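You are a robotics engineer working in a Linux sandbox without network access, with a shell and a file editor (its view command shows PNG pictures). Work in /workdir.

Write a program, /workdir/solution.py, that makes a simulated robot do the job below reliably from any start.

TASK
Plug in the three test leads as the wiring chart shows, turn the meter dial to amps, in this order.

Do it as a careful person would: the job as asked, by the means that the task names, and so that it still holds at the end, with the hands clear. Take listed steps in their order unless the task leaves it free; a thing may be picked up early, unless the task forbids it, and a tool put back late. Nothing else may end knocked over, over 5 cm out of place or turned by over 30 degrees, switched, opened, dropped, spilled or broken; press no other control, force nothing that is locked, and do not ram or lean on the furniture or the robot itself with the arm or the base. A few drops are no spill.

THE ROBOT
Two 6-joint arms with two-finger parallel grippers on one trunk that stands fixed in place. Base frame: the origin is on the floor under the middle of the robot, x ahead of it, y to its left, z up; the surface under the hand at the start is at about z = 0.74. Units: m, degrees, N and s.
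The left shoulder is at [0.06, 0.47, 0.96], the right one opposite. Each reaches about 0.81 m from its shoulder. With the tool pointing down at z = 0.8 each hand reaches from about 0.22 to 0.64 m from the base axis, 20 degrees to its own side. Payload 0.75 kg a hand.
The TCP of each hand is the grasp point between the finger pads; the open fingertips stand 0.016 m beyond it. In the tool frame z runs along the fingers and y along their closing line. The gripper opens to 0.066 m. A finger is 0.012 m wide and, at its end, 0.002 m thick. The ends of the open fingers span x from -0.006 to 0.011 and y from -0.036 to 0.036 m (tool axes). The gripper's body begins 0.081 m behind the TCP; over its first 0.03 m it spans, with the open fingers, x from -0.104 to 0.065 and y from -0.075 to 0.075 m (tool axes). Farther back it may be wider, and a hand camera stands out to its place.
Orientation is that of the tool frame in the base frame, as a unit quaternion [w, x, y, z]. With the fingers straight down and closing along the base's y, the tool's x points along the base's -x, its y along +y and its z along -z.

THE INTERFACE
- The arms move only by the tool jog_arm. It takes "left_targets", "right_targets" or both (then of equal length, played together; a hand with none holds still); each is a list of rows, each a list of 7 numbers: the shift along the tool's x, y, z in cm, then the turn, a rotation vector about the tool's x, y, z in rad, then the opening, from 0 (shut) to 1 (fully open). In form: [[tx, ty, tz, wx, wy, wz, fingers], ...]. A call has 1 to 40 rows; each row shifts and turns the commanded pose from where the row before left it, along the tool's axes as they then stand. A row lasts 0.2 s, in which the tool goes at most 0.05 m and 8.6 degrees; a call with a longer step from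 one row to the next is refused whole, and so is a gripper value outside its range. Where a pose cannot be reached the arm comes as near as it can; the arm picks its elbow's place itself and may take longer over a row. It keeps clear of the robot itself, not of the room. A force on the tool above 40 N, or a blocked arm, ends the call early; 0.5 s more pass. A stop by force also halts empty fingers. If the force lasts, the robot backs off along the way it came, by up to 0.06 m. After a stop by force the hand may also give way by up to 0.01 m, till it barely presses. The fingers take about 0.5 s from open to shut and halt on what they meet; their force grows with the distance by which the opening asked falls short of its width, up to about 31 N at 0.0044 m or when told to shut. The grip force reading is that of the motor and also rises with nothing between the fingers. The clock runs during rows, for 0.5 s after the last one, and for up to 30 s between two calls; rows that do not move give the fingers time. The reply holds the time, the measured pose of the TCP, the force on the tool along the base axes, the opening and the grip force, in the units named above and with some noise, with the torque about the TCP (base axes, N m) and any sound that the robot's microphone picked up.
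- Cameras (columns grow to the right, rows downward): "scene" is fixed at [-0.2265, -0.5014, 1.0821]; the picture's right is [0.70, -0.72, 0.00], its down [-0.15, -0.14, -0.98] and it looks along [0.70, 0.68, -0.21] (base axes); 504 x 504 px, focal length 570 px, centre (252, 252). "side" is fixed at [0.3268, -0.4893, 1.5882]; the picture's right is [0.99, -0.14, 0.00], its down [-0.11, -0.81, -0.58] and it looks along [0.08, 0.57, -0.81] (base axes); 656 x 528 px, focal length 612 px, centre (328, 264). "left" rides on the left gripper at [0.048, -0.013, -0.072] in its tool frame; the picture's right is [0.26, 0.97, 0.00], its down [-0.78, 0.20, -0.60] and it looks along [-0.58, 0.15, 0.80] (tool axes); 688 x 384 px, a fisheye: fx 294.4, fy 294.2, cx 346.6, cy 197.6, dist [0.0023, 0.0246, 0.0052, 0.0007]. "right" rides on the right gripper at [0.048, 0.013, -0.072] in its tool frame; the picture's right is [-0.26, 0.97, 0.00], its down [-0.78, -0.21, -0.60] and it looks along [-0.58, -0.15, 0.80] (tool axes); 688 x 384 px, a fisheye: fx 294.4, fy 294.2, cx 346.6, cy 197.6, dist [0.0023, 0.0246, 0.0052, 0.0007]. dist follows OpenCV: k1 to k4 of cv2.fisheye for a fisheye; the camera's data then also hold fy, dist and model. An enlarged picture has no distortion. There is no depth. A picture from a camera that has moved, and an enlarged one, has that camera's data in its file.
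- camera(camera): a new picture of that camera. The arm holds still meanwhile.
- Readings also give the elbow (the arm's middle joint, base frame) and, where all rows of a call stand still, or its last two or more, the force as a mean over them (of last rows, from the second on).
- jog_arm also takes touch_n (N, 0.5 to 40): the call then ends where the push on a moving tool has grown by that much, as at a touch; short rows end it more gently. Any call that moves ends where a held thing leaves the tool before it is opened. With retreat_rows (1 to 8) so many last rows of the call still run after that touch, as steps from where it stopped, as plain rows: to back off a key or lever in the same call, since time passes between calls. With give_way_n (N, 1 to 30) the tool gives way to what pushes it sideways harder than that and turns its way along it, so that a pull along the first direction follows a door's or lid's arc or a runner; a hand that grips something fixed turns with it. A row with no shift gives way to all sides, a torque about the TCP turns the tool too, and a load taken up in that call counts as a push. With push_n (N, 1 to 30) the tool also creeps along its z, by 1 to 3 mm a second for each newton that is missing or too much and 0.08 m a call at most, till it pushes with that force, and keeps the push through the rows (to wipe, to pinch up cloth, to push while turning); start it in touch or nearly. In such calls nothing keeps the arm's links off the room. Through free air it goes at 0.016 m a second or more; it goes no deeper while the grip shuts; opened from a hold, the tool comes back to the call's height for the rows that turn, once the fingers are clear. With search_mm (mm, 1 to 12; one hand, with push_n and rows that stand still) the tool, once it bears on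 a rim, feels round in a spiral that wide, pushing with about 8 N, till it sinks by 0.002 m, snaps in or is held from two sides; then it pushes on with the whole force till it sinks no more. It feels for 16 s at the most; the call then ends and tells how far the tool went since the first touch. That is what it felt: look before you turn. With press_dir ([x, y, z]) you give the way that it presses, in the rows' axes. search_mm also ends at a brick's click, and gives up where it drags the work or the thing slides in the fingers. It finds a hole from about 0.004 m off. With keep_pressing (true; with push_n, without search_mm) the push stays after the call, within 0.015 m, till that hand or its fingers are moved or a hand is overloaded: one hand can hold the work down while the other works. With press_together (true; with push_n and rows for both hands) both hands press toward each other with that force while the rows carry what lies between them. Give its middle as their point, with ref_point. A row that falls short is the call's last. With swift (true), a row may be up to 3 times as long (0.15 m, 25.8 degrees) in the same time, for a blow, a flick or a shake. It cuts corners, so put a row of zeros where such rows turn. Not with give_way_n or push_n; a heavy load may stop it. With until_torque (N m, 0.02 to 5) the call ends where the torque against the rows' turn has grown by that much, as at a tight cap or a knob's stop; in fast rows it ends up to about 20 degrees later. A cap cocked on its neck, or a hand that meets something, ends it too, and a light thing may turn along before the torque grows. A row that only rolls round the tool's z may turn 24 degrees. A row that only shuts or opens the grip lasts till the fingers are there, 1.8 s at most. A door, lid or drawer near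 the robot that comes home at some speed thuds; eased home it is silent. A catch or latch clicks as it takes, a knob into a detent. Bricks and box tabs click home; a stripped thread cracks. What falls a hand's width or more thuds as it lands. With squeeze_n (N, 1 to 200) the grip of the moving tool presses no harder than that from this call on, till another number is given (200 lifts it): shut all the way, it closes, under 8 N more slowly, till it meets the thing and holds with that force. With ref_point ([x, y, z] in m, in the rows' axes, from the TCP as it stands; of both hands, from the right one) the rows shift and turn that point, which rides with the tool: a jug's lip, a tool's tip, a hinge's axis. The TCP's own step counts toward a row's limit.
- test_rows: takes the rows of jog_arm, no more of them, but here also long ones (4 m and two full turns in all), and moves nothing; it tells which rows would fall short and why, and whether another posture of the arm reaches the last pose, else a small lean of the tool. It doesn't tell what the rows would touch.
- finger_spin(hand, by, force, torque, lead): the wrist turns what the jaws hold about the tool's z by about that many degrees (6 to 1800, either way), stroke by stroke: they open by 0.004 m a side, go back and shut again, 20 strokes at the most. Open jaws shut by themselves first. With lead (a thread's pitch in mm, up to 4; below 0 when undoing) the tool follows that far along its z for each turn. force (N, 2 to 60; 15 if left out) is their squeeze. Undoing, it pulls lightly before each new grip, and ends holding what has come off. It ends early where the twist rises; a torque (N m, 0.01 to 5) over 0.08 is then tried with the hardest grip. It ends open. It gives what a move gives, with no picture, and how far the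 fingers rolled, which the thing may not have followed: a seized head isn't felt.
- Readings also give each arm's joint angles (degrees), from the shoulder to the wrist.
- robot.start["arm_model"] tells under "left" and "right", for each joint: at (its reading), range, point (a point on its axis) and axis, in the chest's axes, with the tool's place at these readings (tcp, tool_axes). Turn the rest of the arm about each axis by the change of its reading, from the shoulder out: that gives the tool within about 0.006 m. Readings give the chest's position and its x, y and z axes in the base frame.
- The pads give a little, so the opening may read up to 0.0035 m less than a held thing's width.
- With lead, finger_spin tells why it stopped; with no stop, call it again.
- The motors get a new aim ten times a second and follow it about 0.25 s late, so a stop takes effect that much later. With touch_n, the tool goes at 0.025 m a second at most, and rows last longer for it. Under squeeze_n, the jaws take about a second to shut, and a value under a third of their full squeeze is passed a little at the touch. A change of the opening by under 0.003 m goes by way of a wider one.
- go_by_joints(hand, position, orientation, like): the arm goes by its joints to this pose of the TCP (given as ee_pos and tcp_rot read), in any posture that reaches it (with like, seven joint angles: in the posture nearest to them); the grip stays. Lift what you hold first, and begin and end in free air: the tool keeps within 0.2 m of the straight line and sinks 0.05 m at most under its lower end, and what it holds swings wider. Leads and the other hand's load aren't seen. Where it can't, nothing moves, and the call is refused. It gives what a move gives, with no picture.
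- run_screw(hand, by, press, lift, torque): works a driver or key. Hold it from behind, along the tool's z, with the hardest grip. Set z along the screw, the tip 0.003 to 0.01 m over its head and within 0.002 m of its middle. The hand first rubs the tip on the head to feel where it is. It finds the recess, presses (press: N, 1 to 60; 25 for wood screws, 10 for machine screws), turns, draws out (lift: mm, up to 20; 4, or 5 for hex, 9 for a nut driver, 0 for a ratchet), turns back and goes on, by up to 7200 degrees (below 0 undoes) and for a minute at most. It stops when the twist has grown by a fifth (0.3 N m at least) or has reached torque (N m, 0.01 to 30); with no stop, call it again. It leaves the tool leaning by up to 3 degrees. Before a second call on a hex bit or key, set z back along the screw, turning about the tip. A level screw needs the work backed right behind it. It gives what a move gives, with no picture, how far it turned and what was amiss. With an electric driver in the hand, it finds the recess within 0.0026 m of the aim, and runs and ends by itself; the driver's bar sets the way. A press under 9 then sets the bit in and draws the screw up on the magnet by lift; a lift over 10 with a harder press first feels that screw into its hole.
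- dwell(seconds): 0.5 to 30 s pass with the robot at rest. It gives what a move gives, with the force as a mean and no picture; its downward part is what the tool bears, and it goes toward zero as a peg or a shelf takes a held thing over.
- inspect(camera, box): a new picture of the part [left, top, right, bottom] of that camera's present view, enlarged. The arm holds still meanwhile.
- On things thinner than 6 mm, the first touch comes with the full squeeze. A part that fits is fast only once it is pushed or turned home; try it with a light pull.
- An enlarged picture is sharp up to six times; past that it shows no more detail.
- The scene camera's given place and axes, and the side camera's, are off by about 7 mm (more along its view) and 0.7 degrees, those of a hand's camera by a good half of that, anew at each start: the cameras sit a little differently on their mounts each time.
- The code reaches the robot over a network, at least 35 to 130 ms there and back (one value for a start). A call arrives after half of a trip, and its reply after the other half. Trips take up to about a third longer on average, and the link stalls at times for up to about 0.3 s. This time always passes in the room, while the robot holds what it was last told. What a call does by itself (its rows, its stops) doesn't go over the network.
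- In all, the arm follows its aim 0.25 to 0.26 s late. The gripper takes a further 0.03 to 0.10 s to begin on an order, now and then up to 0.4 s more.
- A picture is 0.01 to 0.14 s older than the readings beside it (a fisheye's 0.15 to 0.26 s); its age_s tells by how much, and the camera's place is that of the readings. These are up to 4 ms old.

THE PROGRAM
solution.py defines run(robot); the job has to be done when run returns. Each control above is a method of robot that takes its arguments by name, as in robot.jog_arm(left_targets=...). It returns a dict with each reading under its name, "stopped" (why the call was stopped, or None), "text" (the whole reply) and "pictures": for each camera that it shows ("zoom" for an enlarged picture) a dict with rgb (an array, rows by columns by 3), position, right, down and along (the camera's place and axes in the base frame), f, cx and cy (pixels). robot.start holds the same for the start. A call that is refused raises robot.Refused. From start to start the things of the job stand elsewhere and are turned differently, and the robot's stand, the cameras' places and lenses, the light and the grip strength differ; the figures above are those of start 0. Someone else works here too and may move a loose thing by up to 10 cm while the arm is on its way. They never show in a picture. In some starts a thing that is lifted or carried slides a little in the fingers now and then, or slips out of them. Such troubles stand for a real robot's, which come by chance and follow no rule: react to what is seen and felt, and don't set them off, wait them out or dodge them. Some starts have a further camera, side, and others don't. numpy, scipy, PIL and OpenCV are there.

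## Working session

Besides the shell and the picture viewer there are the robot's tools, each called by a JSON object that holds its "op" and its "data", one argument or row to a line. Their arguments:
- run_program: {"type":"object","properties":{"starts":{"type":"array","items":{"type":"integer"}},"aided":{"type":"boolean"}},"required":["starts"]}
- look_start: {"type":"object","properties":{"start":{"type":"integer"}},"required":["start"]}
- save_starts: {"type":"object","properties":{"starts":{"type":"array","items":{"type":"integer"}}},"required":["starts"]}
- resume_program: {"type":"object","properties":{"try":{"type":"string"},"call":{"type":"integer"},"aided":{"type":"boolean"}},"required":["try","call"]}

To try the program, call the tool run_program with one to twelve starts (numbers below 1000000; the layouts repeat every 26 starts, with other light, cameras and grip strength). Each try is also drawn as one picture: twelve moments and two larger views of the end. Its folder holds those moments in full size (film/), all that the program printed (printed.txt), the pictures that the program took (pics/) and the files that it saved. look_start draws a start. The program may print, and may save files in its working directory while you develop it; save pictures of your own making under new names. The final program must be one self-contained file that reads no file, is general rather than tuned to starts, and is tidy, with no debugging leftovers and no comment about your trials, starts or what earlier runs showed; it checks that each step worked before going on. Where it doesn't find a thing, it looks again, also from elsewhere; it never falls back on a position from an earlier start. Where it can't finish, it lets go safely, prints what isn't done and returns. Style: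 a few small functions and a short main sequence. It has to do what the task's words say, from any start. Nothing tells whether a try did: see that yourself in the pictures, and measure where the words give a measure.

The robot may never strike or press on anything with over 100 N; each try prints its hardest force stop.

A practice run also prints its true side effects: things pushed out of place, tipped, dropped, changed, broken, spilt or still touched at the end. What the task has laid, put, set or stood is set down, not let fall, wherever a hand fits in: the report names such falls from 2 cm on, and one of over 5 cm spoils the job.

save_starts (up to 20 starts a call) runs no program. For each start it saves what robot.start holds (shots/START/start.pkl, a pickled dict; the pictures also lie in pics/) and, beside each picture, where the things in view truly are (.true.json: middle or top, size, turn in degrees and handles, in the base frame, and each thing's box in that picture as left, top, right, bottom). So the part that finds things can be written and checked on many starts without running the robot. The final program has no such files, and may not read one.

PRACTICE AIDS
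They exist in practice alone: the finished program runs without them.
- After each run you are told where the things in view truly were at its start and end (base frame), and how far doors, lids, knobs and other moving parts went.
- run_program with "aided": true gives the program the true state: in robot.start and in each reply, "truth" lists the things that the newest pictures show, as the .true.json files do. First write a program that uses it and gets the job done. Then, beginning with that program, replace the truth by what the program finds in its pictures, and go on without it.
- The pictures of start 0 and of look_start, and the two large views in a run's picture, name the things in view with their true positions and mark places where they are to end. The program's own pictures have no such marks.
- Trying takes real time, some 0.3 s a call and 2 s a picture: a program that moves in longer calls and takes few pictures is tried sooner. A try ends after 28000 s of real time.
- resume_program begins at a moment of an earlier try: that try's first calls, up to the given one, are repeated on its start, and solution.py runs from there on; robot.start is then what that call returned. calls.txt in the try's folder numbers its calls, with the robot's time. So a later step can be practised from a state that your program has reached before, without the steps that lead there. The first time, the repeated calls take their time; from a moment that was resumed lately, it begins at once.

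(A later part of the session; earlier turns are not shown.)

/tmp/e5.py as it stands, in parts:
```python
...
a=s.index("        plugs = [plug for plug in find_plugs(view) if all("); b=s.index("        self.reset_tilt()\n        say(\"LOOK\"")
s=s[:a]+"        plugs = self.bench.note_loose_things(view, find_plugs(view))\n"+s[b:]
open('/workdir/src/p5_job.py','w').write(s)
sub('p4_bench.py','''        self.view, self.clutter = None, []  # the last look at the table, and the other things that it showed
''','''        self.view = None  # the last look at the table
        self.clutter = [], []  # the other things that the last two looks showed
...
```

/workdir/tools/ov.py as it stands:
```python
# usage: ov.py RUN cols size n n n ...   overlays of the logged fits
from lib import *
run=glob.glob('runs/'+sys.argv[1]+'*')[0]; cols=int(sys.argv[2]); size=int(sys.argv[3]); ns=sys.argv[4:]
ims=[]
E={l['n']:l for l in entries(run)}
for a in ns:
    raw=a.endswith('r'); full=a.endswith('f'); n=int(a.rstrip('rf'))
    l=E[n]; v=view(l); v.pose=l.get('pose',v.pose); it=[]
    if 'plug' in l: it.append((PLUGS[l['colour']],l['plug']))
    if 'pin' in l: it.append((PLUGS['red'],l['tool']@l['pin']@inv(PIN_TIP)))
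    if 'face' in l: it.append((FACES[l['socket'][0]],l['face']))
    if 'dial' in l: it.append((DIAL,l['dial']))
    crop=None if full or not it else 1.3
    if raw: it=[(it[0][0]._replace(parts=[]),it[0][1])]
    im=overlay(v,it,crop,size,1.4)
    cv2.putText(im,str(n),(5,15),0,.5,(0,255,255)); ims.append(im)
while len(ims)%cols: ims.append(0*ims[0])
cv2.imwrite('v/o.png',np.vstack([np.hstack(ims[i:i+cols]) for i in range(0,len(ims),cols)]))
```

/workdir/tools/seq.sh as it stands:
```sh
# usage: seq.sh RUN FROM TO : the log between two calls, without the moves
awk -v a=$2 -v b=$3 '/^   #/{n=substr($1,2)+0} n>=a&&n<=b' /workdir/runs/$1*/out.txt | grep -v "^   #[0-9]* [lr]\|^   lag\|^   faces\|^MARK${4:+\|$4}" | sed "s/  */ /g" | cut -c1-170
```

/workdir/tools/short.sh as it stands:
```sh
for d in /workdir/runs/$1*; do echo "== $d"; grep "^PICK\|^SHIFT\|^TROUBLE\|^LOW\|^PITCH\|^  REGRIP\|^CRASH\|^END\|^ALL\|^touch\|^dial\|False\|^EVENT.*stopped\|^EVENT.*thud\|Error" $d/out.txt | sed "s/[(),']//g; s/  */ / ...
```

{"op": "run_program", "data": {
  "starts": [210,236,226,217,222,231,229,252]
}}

```text
start 210: the program ran to its end; ended at 855 s after 548 calls; force stops 0; side effects: none; picture: runs/047_start210/film.png
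truly, at the start (base frame, m): red test lead middle [0.229, 0.015, 0.743]; red banana plug middle [0.223, 0.277, 0.746], turned -83.0 degrees; red banana plug middle [0.234, -0.247, 0.746], turned -105.0 degrees; yellow test lead middle [0.37, 0.144, 0.743]; yellow banana plug middle [0.383, 0.34, 0.746], turned -75.0 degrees; yellow banana plug middle [0.359, -0.053, 0.746], turned -155.0 degrees; black test lead middle [0.368, -0.02, 0.743]; black banana plug middle [0.294, 0.185, 0.746], turned -153.0 degrees; black banana plug middle [0.423, -0.23, 0.746], turned 24.0 degrees; meter dial middle [0.521, -0.107, 0.782], turned to 0.0 degrees (shut 0.0, open 135.0); test jig middle [0.597, 0.026, 0.759], turned -77.0 degrees; orange multimeter middle [0.533, -0.107, 0.758], turned -91.0 degrees; teal microscope camera middle [0.303, 0.398, 0.759], turned -84.0 degrees; bench supply middle [0.656, 0.252, 0.81], turned -63.0 degrees; eyepiece middle [0.438, 0.422, 0.764], turned -90.0 degrees; rubber eye cup middle [0.372, 0.422, 0.747], turned -90.0 degrees
truly, at the end (base frame, m): red test lead middle [0.491, 0.027, 0.78]; red banana plug middle [0.577, 0.179, 0.782], turned 1.0 degrees; red banana plug middle [0.466, -0.079, 0.79], turned 159.0 degrees; yellow test lead middle [0.52, -0.074, 0.805]; yellow banana plug middle [0.465, -0.105, 0.789], turned 89.0 degrees; yellow banana plug middle [0.56, -0.002, 0.781], turned 60.0 degrees; black test lead middle [0.564, 0.103, 0.788]; black banana plug middle [0.55, 0.232, 0.782], turned -45.0 degrees; black banana plug middle [0.552, 0.037, 0.781], turned 168.0 degrees; meter dial middle [0.521, -0.106, 0.782], turned to 133.7 degrees (shut 0.0, open 135.0); teal microscope camera middle [0.303, 0.398, 0.759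], turned -84.0 degrees; red column knob middle [0.303, 0.467, 0.748], turned -90.0 degrees; rubber eye cup middle [0.372, 0.422, 0.747], turned -90.0 degrees; short spacer middle [0.303, 0.536, 0.751], turned -97.0 degrees; eyepiece middle [0.438, 0.422, 0.764], turned -90.0 degrees; rubber eye cup middle [0.372, 0.492, 0.747], turned -90.0 degrees
truly, parts that move: meter dial turns from 0 (shut) to 135 (open) degrees: 0 at the start, 0 to 135 on the way, 133.7 at the end
Trying again: the black plug isn't where it was seen
All three leads are plugged in, and the dial points at amps.

start 236: the program ran to its end; ended at 791 s after 479 calls; force stops 0; side effects: none; picture: runs/047_start236/film.png
truly, at the start (base frame, m): red test lead middle [0.229, 0.015, 0.743]; red banana plug middle [0.223, 0.277, 0.746], turned -83.0 degrees; red banana plug middle [0.234, -0.247, 0.746], turned -105.0 degrees; yellow test lead middle [0.37, 0.144, 0.743]; yellow banana plug middle [0.383, 0.34, 0.746], turned -75.0 degrees; yellow banana plug middle [0.359, -0.053, 0.746], turned -155.0 degrees; black test lead middle [0.368, -0.02, 0.743]; black banana plug middle [0.294, 0.185, 0.746], turned -153.0 degrees; black banana plug middle [0.423, -0.23, 0.746], turned 24.0 degrees; meter dial middle [0.521, -0.107, 0.782], turned to 0.0 degrees (shut 0.0, open 135.0); orange multimeter middle [0.533, -0.107, 0.758], turned -91.0 degrees; test jig middle [0.597, 0.026, 0.759], turned -77.0 degrees
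truly, at the end (base frame, m): red test lead middle [0.488, 0.031, 0.779]; red banana plug middle [0.577, 0.179, 0.782], turned -59.0 degrees; red banana plug middle [0.467, -0.077, 0.789], turned 158.0 degrees; yellow test lead middle [0.562, -0.077, 0.83]; yellow banana plug middle [0.466, -0.103, 0.789], turned 88.0 degrees; yellow banana plug middle [0.56, -0.002, 0.781], turned 162.0 degrees; black test lead middle [0.562, 0.105, 0.797]; black banana plug middle [0.549, 0.232, 0.782], turned -55.0 degrees; black banana plug middle [0.552, 0.037, 0.781], turned 173.0 degrees; meter dial middle [0.522, -0.105, 0.782], turned to 135.0 degrees (shut 0.0, open 135.0); teal microscope camera middle [0.303, 0.398, 0.759], turned -84.0 degrees; red column knob middle [0.303, 0.467, 0.748], turned -90.0 degrees; rubber eye cup middle [0.372, 0.422, 0.747], turned -90.0 degrees; short spacer middle [0.303, 0.536, 0.751], turned -97.0 degrees; eyepiece middle [0.438, 0.422, 0.764], turned -90.0 degrees; rubber eye cup middle [0.372, 0.492, 0.747], turned -90.0 degrees
truly, parts that move: meter dial turns from 0 (shut) to 135 (open) degrees: 0 at the start, 0 to 135 on the way, 135 at the end
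Trying again: the black plug isn't where it was seen
All three leads are plugged in, and the dial points at amps.

start 226: the program ran to its end; ended at 570 s after 341 calls; force stops 0; side effects: none; picture: runs/047_start226/film.png
truly, at the start (base frame, m): red test lead middle [0.26, 0.068, 0.743]; red banana plug middle [0.254, 0.329, 0.746], turned -83.0 degrees; red banana plug middle [0.265, -0.194, 0.746], turned -105.0 degrees; yellow test lead middle [0.391, 0.06, 0.744]; yellow banana plug middle [0.347, 0.252, 0.746], turned -133.0 degrees; yellow banana plug middle [0.441, -0.131, 0.746], turned -9.0 degrees; black test lead middle [0.416, 0.037, 0.743]; black banana plug middle [0.477, 0.245, 0.746], turned -89.0 degrees; black banana plug middle [0.357, -0.172, 0.746], turned -127.0 degrees; meter dial middle [0.554, -0.189, 0.782], turned to 0.0 degrees (shut 0.0, open 135.0); test jig middle [0.581, -0.049, 0.759], turned -112.0 degrees; teal microscope camera middle [0.303, 0.348, 0.759], turned -84.0 degrees; bench supply middle [0.671, 0.177, 0.81], turned -81.0 degrees; orange multimeter middle [0.566, -0.189, 0.758], turned -92.0 degrees; eyepiece middle [0.438, 0.372, 0.764], turned -90.0 degrees; rubber eye cup middle [0.372, 0.372, 0.747], turned -90.0 degrees
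truly, at the end (base frame, m): red test lead middle [0.491, -0.013, 0.781]; red banana plug middle [0.574, 0.13, 0.782], turned -55.0 degrees; red banana plug middle [0.501, -0.157, 0.789], turned 149.0 degrees; yellow test lead middle [0.542, -0.122, 0.888]; yellow banana plug middle [0.535, -0.051, 0.781], turned -20.0 degrees; yellow banana plug middle [0.5, -0.183, 0.79], turned -92.0 degrees; black test lead middle [0.534, 0.078, 0.781]; black banana plug middle [0.564, 0.189, 0.782], turned 94.0 degrees; black banana plug middle [0.55, -0.014, 0.782], turned 157.0 degrees; meter dial middle [0.556, -0.186, 0.782], turned to 133.8 degrees (shut 0.0, open 135.0); teal microscope camera middle [0.305, 0.352, 0.759], turned -86.0 degrees; red column knob middle [0.303, 0.417, 0.748], turned -90.0 degrees; short spacer middle [0.303, 0.485, 0.751], turned -97.0 degrees; rubber eye cup middle [0.372, 0.372, 0.747], turned -90.0 degrees; rubber eye cup middle [0.372, 0.442, 0.747], turned -90.0 degrees; long spacer middle [0.303, 0.555, 0.76], turned -85.0 degrees
truly, parts that move: meter dial turns from 0 (shut) to 135 (open) degrees: 0 at the start, 0 to 135 on the way, 133.8 at the end
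All three leads are plugged in, and the dial points at amps.

start 217: the program ran to its end; ended at 570 s after 369 calls; force stops 0; side effects: none; picture: runs/047_start217/film.png
truly, at the start (base frame, m): red test lead middle [0.329, 0.057, 0.743]; red banana plug middle [0.298, 0.316, 0.746], turned -140.0 degrees; red banana plug middle [0.368, -0.203, 0.746], turned -35.0 degrees; yellow test lead middle [0.353, 0.043, 0.744]; yellow banana plug middle [0.369, 0.239, 0.746], turned -43.0 degrees; yellow banana plug middle [0.324, -0.152, 0.746], turned -136.0 degrees; black test lead middle [0.389, 0.094, 0.743]; black banana plug middle [0.406, 0.31, 0.746], turned -83.0 degrees; black banana plug middle [0.373, -0.123, 0.746], turned -116.0 degrees; meter dial middle [0.536, -0.131, 0.782], turned to 0.0 degrees (shut 0.0, open 135.0); orange multimeter middle [0.547, -0.134, 0.758], turned -103.0 degrees; bench supply middle [0.561, 0.243, 0.81], turned -59.0 degrees; teal microscope camera middle [0.303, 0.398, 0.759], turned -84.0 degrees; test jig middle [0.573, 0.037, 0.759], turned -63.0 degrees; rubber eye cup middle [0.372, 0.422, 0.747], turned -90.0 degrees; eyepiece middle [0.438, 0.422, 0.764], turned -90.0 degrees
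truly, at the end (base frame, m): red test lead middle [0.434, 0.03, 0.773]; red banana plug middle [0.488, 0.164, 0.782], turned 166.0 degrees; red banana plug middle [0.494, -0.084, 0.789], turned 146.0 degrees; yellow test lead middle [0.562, -0.047, 0.823]; yellow banana plug middle [0.544, 0.001, 0.781], turned 16.0 degrees; yellow banana plug middle [0.487, -0.109, 0.79], turned -107.0 degrees; black test lead middle [0.461, 0.11, 0.78]; black banana plug middle [0.457, 0.215, 0.782], turned 75.0 degrees; black banana plug middle [0.527, 0.037, 0.781], turned 176.0 degrees; meter dial middle [0.541, -0.124, 0.782], turned to 134.2 degrees (shut 0.0, open 135.0); teal microscope camera middle [0.303, 0.398, 0.759], turned -84.0 degrees; red column knob middle [0.303, 0.467, 0.748], turned -90.0 degrees; rubber eye cup middle [0.372, 0.422, 0.747], turned -90.0 degrees; short spacer middle [0.303, 0.535, 0.751], turned -97.0 degrees; rubber eye cup middle [0.372, 0.492, 0.747], turned -90.0 degrees; eyepiece middle [0.438, 0.422, 0.764], turned -90.0 degrees
truly, parts that move: meter dial turns from 0 (shut) to 135 (open) degrees: 0 at the start, 0 to 135 on the way, 134.2 at the end
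All three leads are plugged in, and the dial points at amps.

start 222: the program ran to its end; ended at 551 s after 334 calls; force stops 0; side effects: none; picture: runs/047_start222/film.png
truly, at the start (base frame, m): red test lead middle [0.286, 0.112, 0.743]; red banana plug middle [0.255, 0.372, 0.746], turned -56.0 degrees; red banana plug middle [0.318, -0.148, 0.746], turned -110.0 degrees; yellow test lead middle [0.286, 0.052, 0.745]; yellow banana plug middle [0.314, 0.241, 0.746], turned -62.0 degrees; yellow banana plug middle [0.265, -0.14, 0.746], turned -104.0 degrees; black test lead middle [0.462, 0.203, 0.743]; black banana plug middle [0.51, 0.415, 0.746], turned -89.0 degrees; black banana plug middle [0.416, -0.009, 0.746], turned -125.0 degrees; meter dial middle [0.54, -0.069, 0.782], turned to 0.0 degrees (shut 0.0, open 135.0); orange multimeter middle [0.552, -0.072, 0.758], turned -105.0 degrees; test jig middle [0.522, 0.11, 0.759], turned -81.0 degrees
truly, at the end (base frame, m): red test lead middle [0.441, 0.118, 0.788]; red banana plug middle [0.473, 0.258, 0.782], turned 83.0 degrees; red banana plug middle [0.495, -0.026, 0.789], turned 169.0 degrees; yellow test lead middle [0.513, 0.0, 0.882]; yellow banana plug middle [0.483, 0.084, 0.781], turned 8.0 degrees; yellow banana plug middle [0.488, -0.051, 0.789], turned 87.0 degrees; black test lead middle [0.44, 0.229, 0.779]; black banana plug middle [0.479, 0.318, 0.782], turned 84.0 degrees; black banana plug middle [0.477, 0.123, 0.781], turned -171.0 degrees; meter dial middle [0.542, -0.066, 0.782], turned to 129.9 degrees (shut 0.0, open 135.0); teal microscope camera middle [0.303, 0.498, 0.759], turned -84.0 degrees; rubber eye cup middle [0.372, 0.522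, 0.747], turned -90.0 degrees; red column knob middle [0.303, 0.567, 0.748], turned -90.0 degrees; eyepiece middle [0.438, 0.522, 0.764], turned -90.0 degrees; rubber eye cup middle [0.372, 0.592, 0.747], turned -90.0 degrees; short spacer middle [0.303, 0.636, 0.751], turned -97.0 degrees
truly, parts that move: meter dial turns from 0 (shut) to 135 (open) degrees: 0 at the start, 0 to 135 on the way, 129.9 at the end
All three leads are plugged in, and the dial points at amps.

start 231: the program ran to its end; ended at 830 s after 546 calls; force stops 0; side effects: none; picture: runs/047_start231/film.png
truly, at the start (base frame, m): red test lead middle [0.242, -0.016, 0.743]; red banana plug middle [0.225, 0.245, 0.746], turned -81.0 degrees; red banana plug middle [0.259, -0.278, 0.746], turned -102.0 degrees; yellow test lead middle [0.348, 0.019, 0.743]; yellow banana plug middle [0.344, 0.215, 0.746], turned -71.0 degrees; yellow banana plug middle [0.353, -0.178, 0.746], turned -102.0 degrees; black test lead middle [0.405, -0.053, 0.743]; black banana plug middle [0.442, 0.161, 0.746], turned -86.0 degrees; black banana plug middle [0.369, -0.267, 0.746], turned -122.0 degrees; meter dial middle [0.521, -0.234, 0.782], turned to 0.0 degrees (shut 0.0, open 135.0); bench supply middle [0.571, 0.137, 0.81], turned -70.0 degrees; teal microscope camera middle [0.303, 0.298, 0.759], turned -84.0 degrees; test jig middle [0.547, -0.063, 0.759], turned -84.0 degrees; eyepiece middle [0.438, 0.322, 0.764], turned -90.0 degrees; rubber eye cup middle [0.372, 0.322, 0.747], turned -90.0 degrees; red column knob middle [0.303, 0.367, 0.748], turned -90.0 degrees
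truly, at the end (base frame, m): red test lead middle [0.424, -0.071, 0.781]; red banana plug middle [0.484, 0.074, 0.782], turned -71.0 degrees; red banana plug middle [0.463, -0.214, 0.789], turned 166.0 degrees; yellow test lead middle [0.522, -0.167, 0.864]; yellow banana plug middle [0.507, -0.087, 0.781], turned 97.0 degrees; yellow banana plug middle [0.466, -0.24, 0.789], turned 77.0 degrees; black test lead middle [0.437, 0.033, 0.782]; black banana plug middle [0.464, 0.13, 0.782], turned -61.0 degrees; black banana plug middle [0.503, -0.048, 0.781], turned -171.0 degrees; meter dial middle [0.522, -0.232, 0.782], turned to 134.8 degrees (shut 0.0, open 135.0); short spacer middle [0.303, 0.436, 0.751], turned -97.0 degrees; red column knob middle [0.303, 0.367, 0.748], turned -90.0 degrees; teal microscope camera middle [0.303, 0.298, 0.759], turned -84.0 degrees; long spacer middle [0.303, 0.506, 0.76], turned -85.0 degrees; camera adapter middle [0.372, 0.472, 0.761], turned -90.0 degrees; rubber eye cup middle [0.372, 0.392, 0.747], turned -90.0 degrees
truly, parts that move: meter dial turns from 0 (shut) to 135 (open) degrees: 0 at the start, 0 to 135 on the way, 134.8 at the end
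Trying again: the yellow plug can't be reached as it lies
Trying again: the plug didn't go into supply +
All three leads are plugged in, and the dial points at amps.

start 229: the program ran to its end; ended at 923 s after 680 calls; force stops 0; side effects: none; picture: runs/047_start229/film.png
truly, at the start (base frame, m): red test lead middle [0.232, -0.03, 0.743]; red banana plug middle [0.22, 0.232, 0.746], turned -82.0 degrees; red banana plug middle [0.245, -0.292, 0.746], turned -103.0 degrees; yellow test lead middle [0.354, -0.093, 0.743]; yellow banana plug middle [0.363, 0.103, 0.746], turned -75.0 degrees; yellow banana plug middle [0.346, -0.291, 0.746], turned -105.0 degrees; black test lead middle [0.39, -0.079, 0.743]; black banana plug middle [0.4, 0.138, 0.746], turned -79.0 degrees; black banana plug middle [0.381, -0.296, 0.746], turned -115.0 degrees; meter dial middle [0.512, -0.255, 0.782], turned to 0.0 degrees (shut 0.0, open 135.0); bench supply middle [0.572, 0.133, 0.81], turned -74.0 degrees; test jig middle [0.516, -0.095, 0.759], turned -96.0 degrees; teal microscope camera middle [0.303, 0.298, 0.759], turned -84.0 degrees; eyepiece middle [0.438, 0.322, 0.764], turned -90.0 degrees; rubber eye cup middle [0.372, 0.322, 0.747], turned -90.0 degrees; orange multimeter middle [0.524, -0.256, 0.758], turned -94.0 degrees
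truly, at the end (base frame, m): red test lead middle [0.452, -0.099, 0.787]; red banana plug middle [0.481, 0.075, 0.782], turned 120.0 degrees; red banana plug middle [0.461, -0.22, 0.789], turned -34.0 degrees; yellow test lead middle [0.489, -0.184, 0.888]; yellow banana plug middle [0.472, -0.11, 0.781], turned -6.0 degrees; yellow banana plug middle [0.458, -0.246, 0.789], turned 175.0 degrees; black test lead middle [0.434, 0.025, 0.781]; black banana plug middle [0.465, 0.133, 0.782], turned 70.0 degrees; black banana plug middle [0.476, -0.07, 0.781], turned 172.0 degrees; meter dial middle [0.514, -0.252, 0.782], turned to 134.8 degrees (shut 0.0, open 135.0); short spacer middle [0.303, 0.436, 0.751], turned -97.0 degrees; red column knob middle [0.303, 0.367, 0.748], turned -90.0 degrees; long spacer middle [0.303, 0.506, 0.76], turned -85.0 degrees; teal microscope camera middle [0.303, 0.298, 0.759], turned -84.0 degrees; camera adapter middle [0.372, 0.472, 0.761], turned -90.0 degrees; rubber eye cup middle [0.372, 0.392, 0.747], turned -90.0 degrees
truly, parts that move: meter dial turns from 0 (shut) to 135 (open) degrees: 0 at the start, 0 to 135 on the way, 134.8 at the end
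Trying again: the plug didn't go into jig -
All three leads are plugged in, and the dial points at amps.

start 252: the program ran to its end; ended at 555 s after 334 calls; force stops 0; side effects: none; picture: runs/047_start252/film.png
truly, at the start (base frame, m): red test lead middle [0.26, 0.068, 0.743]; red banana plug middle [0.254, 0.329, 0.746], turned -83.0 degrees; red banana plug middle [0.265, -0.194, 0.746], turned -105.0 degrees; yellow test lead middle [0.391, 0.06, 0.744]; yellow banana plug middle [0.347, 0.252, 0.746], turned -133.0 degrees; yellow banana plug middle [0.441, -0.131, 0.746], turned -9.0 degrees; black test lead middle [0.416, 0.037, 0.743]; black banana plug middle [0.477, 0.245, 0.746], turned -89.0 degrees; black banana plug middle [0.357, -0.172, 0.746], turned -127.0 degrees; meter dial middle [0.554, -0.189, 0.782], turned to 0.0 degrees (shut 0.0, open 135.0); teal microscope camera middle [0.303, 0.348, 0.759], turned -84.0 degrees; orange multimeter middle [0.566, -0.189, 0.758], turned -92.0 degrees
truly, at the end (base frame, m): red test lead middle [0.49, -0.012, 0.781]; red banana plug middle [0.574, 0.13, 0.782], turned -53.0 degrees; red banana plug middle [0.501, -0.157, 0.789], turned 148.0 degrees; yellow test lead middle [0.543, -0.122, 0.888]; yellow banana plug middle [0.535, -0.052, 0.781], turned -22.0 degrees; yellow banana plug middle [0.5, -0.183, 0.789], turned -93.0 degrees; black test lead middle [0.528, 0.082, 0.783]; black banana plug middle [0.564, 0.189, 0.782], turned -60.0 degrees; black banana plug middle [0.55, -0.015, 0.781], turned 168.0 degrees; meter dial middle [0.556, -0.186, 0.782], turned to 133.7 degrees (shut 0.0, open 135.0); teal microscope camera middle [0.305, 0.351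, 0.759], turned -83.0 degrees; red column knob middle [0.303, 0.417, 0.748], turned -90.0 degrees; short spacer middle [0.303, 0.485, 0.751], turned -97.0 degrees; rubber eye cup middle [0.372, 0.372, 0.747], turned -90.0 degrees; rubber eye cup middle [0.372, 0.442, 0.747], turned -90.0 degrees; long spacer middle [0.303, 0.555, 0.76], turned -85.0 degrees
truly, parts that move: meter dial turns from 0 (shut) to 135 (open) degrees: 0 at the start, 0 to 135 on the way, 133.7 at the end
All three leads are plugged in, and the dial points at amps.
```

```bash
cd /workdir && cp -r src src_047; for r in 047_start210 047_start231 047_start229; do sh tools/short.sh $r | grep -v "^dial\|^ALL\|^PITCH"; done; for r in 226 252; do grep -B3 -A26 "^PICK red (2.. 3" runs/047_start$r/out.txt | grep -v "lag\|step\|pic\|faces" | cut -c1-120| head -20; done; grep -h "^dial" runs/04[257]*/out.txt | awk '{print $NF}' | tr '\n' ' '
```

```text
== /workdir/runs/047_start210
PICK black 332 177 737|109 left for supply - [40. 0. 0. 0.]
touch [ 0.3 -0.8 -0.3] on face [-0. -0.7 0.2]
 REGRIP 12.0 11.0 [10.4 0.4 -1.1] [ 0 -1 1] s [0 0 0] F [-4 11 0]
SHIFT black 421 -172 739|-91 right to 315 48 757|-151 [-26. 0. 0. 0.]
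PICK black 293 17 738|-176 left for jig - [40. 0. 24. 0.]
TROUBLE #129 the black plug isnt where it was seen
SHIFT black 308 38 749|-173 left to 292 101 757|-173 [-15. 0. 0. 0.]
PICK black 293 104 739|174 left for jig - [40. 0. 0. 0.]
touch [-1.4 0.7 -1.1] on face [ 0. 0.5 -3.3]
SHIFT yellow 389 346 747|88 left to 382 -100 757|-46 [29. 0. 0. 0.]
PICK yellow 373 -58 744|-103 left for jig + [26. 0. 12. 0.]
SHIFT yellow 433 -109 748|-108 right to 347 -64 757|-63 [-15. 0. 0. 95.]
PICK yellow 419 -126 739|-4 right for meter COM [ 40. 0. -12. 0.]
PICK red 235 295 743|91 left for supply + [40. 14. 24. 0.]
 REGRIP 12.0 11.0 [11.1 0.6 0.5] [-1 -1 0] s [0 0 0] F [ 3 -10 -3]
PICK red 249 -220 741|-116 right for meter A [ 40. 0. -12. 0.]
touch [-0.2 -0.5 -1.1] on face [ 0. -0.5 -1.5]
touch [0.3 1.7 1. ] on face [0. 1.6 1.7]
touch [-0.2 -1.9 -2.3] on face [ 0. -1.8 -2.7]
END t 855.1 rt 896
== /workdir/runs/047_start231
PICK black 444 159 743|80 left for supply - [ 40. -7. -24. 0.]
PICK black 372 -246 742|-91 right for jig - [40. 0. 0. 0.]
touch [-1.2 -1.2 -3.4] on face [ 0. -1.1 -5.4]
SHIFT yellow 345 214 750|92 left to 290 123 757|92 [7. 0. 0. 0.]
PICK yellow 281 142 753|70 right for jig + [33. 0. 24. 0.]
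TROUBLE #158 the yellow plug cant be reached as it lies
SHIFT yellow 282 142 750|70 left to 316 98 757|-79 [ 7. 0. 180. 0.]
PICK yellow 315 99 755|96 right for jig + [40. 0. 12. 0.]
touch [ 1.5 -0.7 -2.3] on face [ 0. -0.9 0. ]
PICK yellow 342 -187 752|-176 right for meter COM [26. 0. 0. 0.]
PICK red 228 245 744|93 left for supply + [40. 14. 24. 0.]
touch [1.2 0.5 0.1] on face [0. 0.9 1.5]
touch [0.3 0.8 1.4] on face [0. 0.9 1.8]
touch [-3.8 -2.4 -0.9] on face [ 0. -3.8 -5.6]
touch [-0.1 -1. 2.5] on face [ 0. -1.1 2.3]
touch [ 0. -5.5 9.9] on face [ 0. -5.5 9.9]
touch [ 0.2 -2.5 -0.1] on face [ 0. -2.5 0.1]
RESULT supply + False
TROUBLE #410 the plug didnt go into supply +
PICK red 225 246 747|127 left for supply + [40. 0. 12. 0.]
PICK red 251 -244 743|-93 right for meter A [ 40. -7. -24. 0.]
END t 830.1 rt 863
== /workdir/runs/047_start229
PICK black 399 125 742|83 left for supply - [ 40. -7. -24. 0.]
PICK black 385 -260 741|-88 right for jig - [40. 0. 0. 0.]
touch [ 5.7 -2.3 -2.3] on face [ 0. -3.5 8.1]
touch [ 5.7 -2.8 -2.9] on face [ 0. -4.1 7.5]
touch [ 5.6 -4.1 -5. ] on face [ 0. -5.4 5.2]
touch [ 5.9 -5. -2.7] on face [ 0. -6.3 7.8]
touch [ 5.7 -3.1 -4. ] on face [ 0. -4.3 6.6]
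touch [ 6.1 -1.8 -5.1] on face [ 0. -3.2 5.7]
RESULT jig - False
TROUBLE #297 the plug didnt go into jig -
PICK black 389 -251 739|-105 right for jig - [40. 0. 12. 0.]
touch [-1.2 -1.9 -0.3] on face [ 0. -1.4 -2.9]
PICK yellow 360 91 746|84 right for jig + [40. 0. 12. 0.]
PICK yellow 348 -271 746|-138 right for meter COM [33. 0. 0. 0.]
touch [-0.1 -0.7 -1.2] on face [ 0. -0.7 -1.5]
SHIFT red 251 -286 741|-88 right to 312 162 756|76 [ 40. 0. -30. 0.]
PICK red 239 215 744|80 left for supply + [40. 14. 24. 0.]
touch [-1.3 -1.4 -0.6] on face [ 0. -1.8 -3.2]
PICK red 306 139 772|126 right for meter A [ 40. 0. -24. 0.]
touch [ 1.8 -0.6 -0.5] on face [ 0. -1. 2.5]
touch [ 0.2 -2.4 1. ] on face [ 0. -2.4 1.3]
END t 923.4 rt 1012
   clutter [(300.0, 434.0, 42.0, 40.0)]
LOOK left [245.6 349.5] {} ['red 0.21 (253 338 743|93)', 'black -0.05 (186 362 735|99)', 'black -0.07 (183 411 734|99)',
PICK red (253 338 743|93) left for ('supply', '+') [40.  0. 24.  0.]
   #229 l15 t=375.9 rt=430 p=[261.3 320.6 858. ] q=[ 45  19 116 -11  83 -12] F=[ 1.5 -1.8  5.6] w=55.9
sight red 0.82 (248 336 748|96) [-2.3  5.1  4.8] [0.  0.3 2.2]
   #231 l4 t=377.8 rt=432 p=[253.2 324.  786.5] q=[ 45  30 117 -10  72  -9] F=[ 1.6 -0.5  4.1] w=35.9
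sight red 0.82 (252 336 749|96) [-0.1 -3.4  0.8] [ 0.  -0.   0.3]
tilt [ 0.3 -2.6 -0.2]
   #233 l3 t=379.5 rt=434 p=[260.1 320.  772.3] q=[ 44  33 114  -9  72 -11] F=[-7.5  5.2  4.3] w=30.0
   #234 l1 t=380.4 rt=434 p=[258.7 321.3 768.7] q=[ 43  34 114  -9  72 -11] F=[-8.9  4.7  6.8] w=29.6
   #235 l1 t=381.2 rt=435 p=[257.8 323.  765.5] q=[ 43  35 114  -8  72 -11] F=[-8.   1.6  9.6] w=29.2
   #236 l1 t=382.0 rt=435 p=[257.9 322.7 763.8] q=[ 43  35 114  -8  72 -11] F=[-9.4 -0.4 13.6] w=28.9
   #237 l1 t=382.9 rt=436 p=[259.6 323.8 761.5] q=[ 43  35 114  -8  71 -11] F=[-4.4  1.9  3.4] w=30.0
  down [-2.6 -0.2  1.1] [-1  1  0] s [-2 -1 -2] F [ 3 -2  4]
   #238 l1 t=385.9 rt=437 p=[259.5 323.8 761.3] q=[ 43  35 114  -8  71 -11] F=[-3.3  2.9  3.1] w=18.9
   #239 l1 t=386.6 rt=438 p=[259.5 323.9 761.1] q=[ 43  36 114  -8  71 -11] F=[-3.   3.1  9.5] w=18.9
   #240 l1 t=387.4 rt=438 p=[259.8 324.  761. ] q=[ 43  36 114  -8  72 -11] F=[-7.7  5.8 24.6] w=18.5
   #241 l1 t=388.2 rt=439 p=[259.9 323.8 761. ] q=[ 43  36 114  -8  72 -11] F=[-10.    3.6  12.1] w=18.1
  down [0.2 0.  0.4] [0 0 0] s [1 0 0] F [12 -4 10]
   clutter [(302.0, 434.0, 40.0, 40.0)]
LOOK left [246.7 350.2] {} ['red 0.21 (254 338 743|93)', 'black -0.04 (186 355 747|99)']
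PICK red (254 338 743|93) left for ('supply', '+') [40.  0. 24.  0.]
   #221 l16 t=367.9 rt=424 p=[260.8 321.1 856.6] q=[ 46  19 116 -11  82 -11] F=[ 2.9 -1.9  5.2] w=56.1
sight red 0.83 (248 336 748|95) [-1.7  6.3  4.9] [-0.   0.2  2.3]
   #223 l4 t=369.7 rt=426 p=[253.6 322.1 787.5] q=[ 45  30 117 -10  72  -9] F=[ 1.7 -2.6  4.5] w=35.9
sight red 0.84 (251 336 749|96) [-0.1 -3.1  1.2] [0.  0.  0.2]
tilt [ 0.2 -2.4 -0.1]
   #225 l3 t=371.2 rt=427 p=[254.8 325.7 772.1] q=[ 43  33 116  -9  72 -11] F=[-6.2  5.7  6. ] w=30.0
   #226 l1 t=372.0 rt=428 p=[257.2 323.4 769.1] q=[ 43  34 115  -9  71 -11] F=[-6.8  5.5  5.7] w=30.0
   #227 l1 t=372.8 rt=428 p=[257.1 323.2 767.3] q=[ 43  34 115  -9  71 -11] F=[-9.9  3.4 10.3] w=29.4
   #228 l1 t=373.6 rt=429 p=[256.8 322.4 764.7] q=[ 43  34 115  -8  71 -10] F=[-12.2   3.2  18.5] w=28.8
   #229 l1 t=374.4 rt=429 p=[257.9 322.7 762.3] q=[ 43  35 115  -8  70 -11] F=[-6.9  6.5  3.4] w=29.8
  down [-2.9 -1.5 -0.2] [-1  0 -1] s [-2  0 -1] F [ 3 -6  7]
   #230 l1 t=375.8 rt=430 p=[258.2 322.3 762.5] q=[ 43  35 115  -8  71 -11] F=[-6.1  6.5  3.3] w=18.9
   #231 l1 t=376.6 rt=431 p=[257.8 322.7 761.3] q=[ 43  35 115  -8  71 -11] F=[-4.1  4.7  4.7] w=19.1
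   #232 l1 t=377.9 rt=432 p=[257.  321.9 760.7] q=[ 43  35 114  -8  71 -10] F=[-7.9  3.8 16.8] w=17.8
   #233 l1 t=378.7 rt=432 p=[256.8 321.7 760.8] q=[ 43  35 114  -8  71 -10] F=[-10.1   6.3  10.4] w=18.1
  down [ 1.6 -0.5 -1.5] [0 0 1] s [1 0 0] F [10 -6 10]
0 0 135 0 0 135 0 0 126 126 135 0 0 129 129 135 3 0 132 0 0 135 0 0 132 0 0 135 0 0 135 0 0 135 0 0 135 0 0 135 0 0 129 126 135 0 0 132 0 0 132 0 0 135 0 0 135 0 0 132 0 0 135 0 0 129 129 135 0 0 132 0 0 135 3 0 135 3 0 132 0 0 126 126 138 0 0 135 
```

```bash
cd /workdir && sh tools/seq.sh 047_start229 70 135 | cut -c1-110 | grep -v "LOOK\|clutter" | head -60; grep -n "pic$\|^PICK\|^INSERT\|^touch" runs/047_start231/out.txt | cut -d: -f2- | cut -c1-22 | tr -s ' ' | tr '\n' ';' | sed 's/ pic;//g' | tail -c 700
```

```text
 #71 pic
mount right 0.51 [-6.7 -1.3 11.3]
sight black 0.58 (397 -250 749|-86) [-10. 11.9 8.1] [-0.1 0. 1.5]
 #73 pic
sight black 0.66 (388 -247 754|-86) [-3.2 -8.1 5.3] [-0. 0. 0.2]
tilt [2.6 6. 1. ]
 step [-10.9 -0.9 0.4] [-1 0 0] s [0 1 0] F [ 3 -3 -2]
 step [-7.4 -0.8 -0.5] [0 0 0] s [0 1 1] F [ 4 -3 -2]
 step [-3. -0.4 -0.5] [-1 0 0] s [-1 0 0] F [ 3 0 -1]
 step [0.2 0.2 0.2] [-1 -1 0] s [0 0 0] F [ 3 -3 -2]
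 step [3.8 0.6 0.1] [-1 -1 1] s [0 0 0] F [ 4 -3 -2]
 step [ 7.7 0.3 -0.5] [-1 -1 1] s [ 0 -1 1] F [ 2 -3 -2]
 step [12.6 -1.8 -1. ] [-1 -1 0] s [-1 1 2] F [4 2 0]
 step [13.1 -1.5 -0.4] [-1 -1 0] s [2 3 2] F [11 3 3]
 down [13.1 -1.4 -0.5] [-2 -1 0] s [ 1 -1 0] F [10 -7 -4]
 step [ 0.1 -0. -0.1] [0 0 0] s [5 0 3] F [17 5 8]
 down [ 0.1 0.2 -0.3] [0 0 0] s [ 1 -1 0] F [11 -6 -3]
width 11.0
 #89 pic
in hand [3.5 3.2 0. ] pitch 0.0 tip [-5. -2.3 11.5]
INSERT ('jig', '-') right bearing [ 15. -90.] [ 58. 47. 77. -63. 53. 107.]
 #92 pic
socket 0.85 moved [ -6.7 -12.7 28.2] tilt [-3.3 1.4 0. ]
 #95 pic
socket 0.8 moved [1.7 0.6 2.8] tilt [-3.6 0.8 -0. ]
 step [-7.2 -1.5 -0.5] [0 0 0] s [1 2 0] F [3 3 1]
 step [-4. 1.3 1.2] [0 0 0] s [-1 -1 -1] F [3 3 1]
 step [-0.6 1. 0.9] [0 0 0] s [-1 -1 -1] F [3 1 0]
 step [ 2.5 -0.6 0.8] [-1 0 0] s [-2 0 -2] F [ 3 -3 -2]
 step [ 5. -0.6 -0.1] [-1 1 0] s [-2 0 -1] F [ 5 -3 -1]
 step [ 5.1 -0.8 -0.5] [-1 1 0] s [ 1 1 -1] F [5 0 0]
 step [ 5.2 -0.9 -0.5] [-1 1 0] s [3 2 0] F [ 7 -4 -2]
 step [ 5.3 -1.1 -0.8] [-1 1 -1] s [6 3 0] F [ 9 -1 -2]
 push 3 [ 5.3 -1.1 -0.5] [-1 1 0] s [5 2 1] F [ 8 1 -1]
 push 5 [ 5.4 -1.2 -0.5] [-1 1 0] s [8 4 2] F [10 5 0]
 push 7 [ 5.8 -1. -0.7] [-2 1 0] s [11 5 3] F [12 4 1]
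 push 9 [ 5.8 -0.9 -0.6] [-2 1 0] s [14 6 4] F [13 -2 -3]
 push 11 [ 5.9 -1. -0.6] [-2 1 0] s [17 8 5] F [15 1 -1]
 push 12 [ 5.9 -1. -0.6] [-2 1 0] s [19 8 5] F [16 -1 -2]
 push 12 [ 6.2 -1.9 -0.2] [-1 5 0] s [18 10 3] F [15 3 0]
 push 12 [ 4.9 -0.5 -2.5] [-2 1 5] s [21 9 6] F [16 -9 -4]
 push 12 [ 5.1 -0.6 -2.8] [-1 -4 1] s [19 7 9] F [17 6 3]
 push 12 [ 6.5 -2. -0.5] [-1 0 -4] s [17 8 6] F [16 7 0]
 #115 pic
socket 0.7 moved [0.6 0.3 1.2] tilt [-3.5 0.2 -0. ]
 push 3 [ 5.6 -2.2 -2.2] [-2 1 -4] s [5 2 1] F [10 2 -2]
 push 5 [ 5.6 -2.3 -2.2] [-2 1 -4] s [8 3 2] F [10 0 -3]
 push 7 [ 5.8 -2.4 -2.2] [-2 1 -4] s [11 4 3] F [12 1 -1]
 push 9 [ 5.8 -2.6 -2.3] [-2 2 -4] s [14 6 4] F [16 4 -1]
 push 11 [ 5.9 -2.5 -2.2] [-2 2 -4] s [17 7 5] F [16 -4 -1]
 push 12 [ 5.8 -2.4 -2.3] [-2 2 -4] s [19 8 6] F [15 1 0]
 push 12 [ 5.6 -2.7 -2.6] [-1 5 0] s [19 10 4] F [14 -4 -1]
 push 12 [ 4.3 -1.4 -4.8] [-1 1 5] s [21 8 7] F [16 -9 -3]
 push 12 [ 4.6 -0.8 -5.2] [-1 -4 1] s [19 5 10] F [16 5 3]
 push 12 [ 5.9 -2.2 -2.3] [ 0 0 -5] s [17 7 6] F [14 9 3]
 #127 pic
socket 0.71 moved [-0.1 0.1 0. ] tilt [-3.4 0.2 -0. ]
touch [ 5.7 -2.3 -2.3] on face [ 0. -3.5 8.1]
 #130 pic
socket 0.77 moved [ 0.6 0.1 -1.5] tilt [-3.2 0.8 -0. ]
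yellow (281 142 7; #158 #165 #168 #171 #173 #175 #177 #201PICK yellow (315 99 75; #204 #206 #220INSERT ('jig', '+') ri; #223 #226 #237touch [ 1.5 -0.7 -2.3]; #240 #261PICK yellow (342 -187 ; #263 #265 #277INSERT ('meter', 'COM'; #280 #283 #304PICK red (228 245 744|; #306 #308 #320INSERT ('supply', '+'); #323 #326 #337touch [1.2 0.5 0.1] on; #340 #350touch [0.3 0.8 1.4] on; #353 #364touch [-3.8 -2.4 -0.9]; #367 #379touch [-0.1 -1. 2.5]; #382 #393touch [ 0. -5.5 9.9]; #396 #408touch [ 0.2 -2.5 -0.1]; #430 #433 #436PICK red (225 246 747|; #438 #440 #452INSERT ('supply', '+'); #455 #458 #476PICK red (251 -244 743; #478 #480 #492INSERT ('meter', 'A') ; #495 #498 #517 #520 #523 #526 #528 #530 #545
```

```bash
cd /workdir && grep -h "^mount" runs/047_start229/out.txt | awk '{printf "%s %s %s %s %s %s; ", $2,$3,$4,$5,$6,$7}' | cut -c1-1500; echo; grep -h "^mount" runs/047_start231/out.txt | awk '{printf "%s %s %s %s %s %s; ", $2,$3,$4,$5,$6,$7}' | cut -c1-600; echo; sh tools/seq.sh 047_start231 304 368 "step\|push" | cut -c1-100 | grep -v "LOOK\|clutter\|pic"; python3 tools/ov.py 047_start229 5 300 69f 71f 89 95f 115f; cp v/o.png v/a.png; python3 tools/ov.py 047_start231 5 300 320 326f 337f 350f 393f; python3 -c "
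import cv2,numpy as np; cv2.imwrite('v/o.png',np.vstack([cv2.imread('v/a.png'),cv2.imread('v/o.png')]))"
```

```text
left 0.42 [ 6.8 2. -6.2]; left 0.36 [ 6.1 2.9 -4.4]; right 0.41 [-0.4 -3.2 -3. ]; right 0.33 [-2.4 -3.9 2.4] ; right 0.47 [-0.7 -4.5 -3.4] ; left 0.67 [ 6.5 2.4 -4.6]; left 0.51 [ 6.6 1.5 -3.2]; left 0.56 [ 5.9 1.7 -3.3]; left 0.57 [ 6.5 2. -3.7]; left 0.56 [ 6.4 2.3 -5.1]; right 0.39 [-0.6 -4.3 -5.6] ; right 0.33 [ 0.4 -4.1 -7.9]; right 0.35 [-0.6 -5.7 -4.2] ; right 0.14 [ 2.4 -4.9 -6.6]; right 0.23 [ 0.4 -4.6 -1.8]; right 0.51 [-6.7 -1.3 11.3] ; left 0.61 [ 6.1 1.5 -3.9]; right 0.49 [-0. -2.7 -8.9] ; right 0.49 [-0.4 -4.2 -3.3] ; right 0.53 [-0.5 -3.4 -4.1] ; right 0.36 [-0.4 -4.6 -5.8] ; right 0.28 [-2.4 -4.3 -0.1] ; right 0.19 [ 8.3 -5.8 -12.8]; right 0.32 [-0.2 -3.8 -4. ]; right 0.48 [-9.2 -0.8 15.9] ; left 0.59 [ 6.2 2.3 -4.2]; right 0.36 [-0.5 -4.6 -5.8] ; right 0.38 [-1.1 -5.1 -3. ]; right 0.17 [ 7.5 -5.8 -11.1]; right 0.35 [-1. -5. -2.3] ; right 0.7 [-1.1 -2.8 -2.2] ; left 0.55 [ 6.3 1.8 -4.2]; left 0.49 [ 7.2 1.5 -6.9]; left 0.61 [ 5.9 2. -3.9]; left 0.59 [ 6.3 1.6 -3.3]; left 0.6 [ 6.3 2.2 -3.7]; 

left 0.52 [-5.3 8.2 6.7] ; left 0.35 [-5.6 10. 8.6] ; right 0.4 [-1.1 3. -0.9] ; right 0.67 [-0.1 4.3 -2.2] ; right 0.62 [-0.1 5.1 -3. ]; left 0.61 [-4.2 9.3 6.8] ; left 0.56 [-4.4 9.2 5.9] ; left 0.53 [-3.7 9. 6.1] ; left 0.63 [-3.6 8.9 6.3] ; left 0.43 [-2.5 8.8 6. ]; right 0.58 [-0.4 5.2 -1.3] ; right 0.5 [-2.4 3.2 2.5] ; left 0.5 [-3.2 9.3 4.7] ; left 0.66 [-3.4 9.6 5.2] ; left 0.59 [-3.6 8.7 7. ]; left 0.53 [-3.8 9.1 3.8] ; right 0.75 [ 0.6 2.6 -0.6]; left 0.58 [-4.8 9.9 5.5] ; left 0.59 [-2.9 8.7 4.1] ; left 0.64 [-3.6 9.1 4.4] ; left 0.65 [-3.9 7.5 7.7] ; left 0.65 [-3.5 10.5 5.1] ; lef

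mount left 0.46 [-3.8 9.9 6. ]
PICK red (228 245 744|93) left for ('supply', '+') [40. 14. 24. 0.]
mount left 0.48 [-6.6 10.8 11.2]
sight red 0.79 (229 248 739|93) [ 2.7 -1.3 -4.4] [-0.1 0.1 -0.2]
sight red 0.8 (227 246 741|93) [-1.9 2.3 1.5] [-0.3 0. -0.1]
tilt [-1.6 1.8 0.2]
 down [-6.2 -0.1 0. ] [0 0 1] s [1 0 0] F [10 -3 3]
 down [0.2 0.1 0.2] [0 0 0] s [1 0 0] F [11 -1 0]
width 10.9
in hand [ 0. 0.6 -0. ] pitch 10.0 tip [ 3.8 -3.6 -13.9]
INSERT ('supply', '+') left bearing [12. 90.] [ 61. 56. 69. -60. 63. -65.]
socket 0.66 moved [-2.8 -2.7 1.7] tilt [1.3 1.3 0. ]
socket 0.69 moved [1.3 1.4 0.1] tilt [ 1.2 1.9 -0. ]
socket 0.69 moved [-1.8 -0. -0.1] tilt [ 1. 1.7 -0. ]
touch [1.2 0.5 0.1] on face [0. 0.9 1.5]
socket 0.69 moved [ 0.1 -0.6 0.4] tilt [ 1.4 1.9 -0. ]
socket 0.69 moved [ 0. 0.3 -0.5] tilt [ 1.2 1.8 -0. ]
touch [0.3 0.8 1.4] on face [0. 0.9 1.8]
socket 0.69 moved [0.6 0.1 0. ] tilt [ 1.2 1.9 -0. ]
socket 0.68 moved [-0.7 -0.2 0.2] tilt [ 1.3 1.9 -0. ]
touch [-3.8 -2.4 -0.9] on face [ 0. -3.8 -5.6]
socket 0.68 moved [1.1 0.1 0.9] tilt [ 1.2 1.6 -0. ]
```

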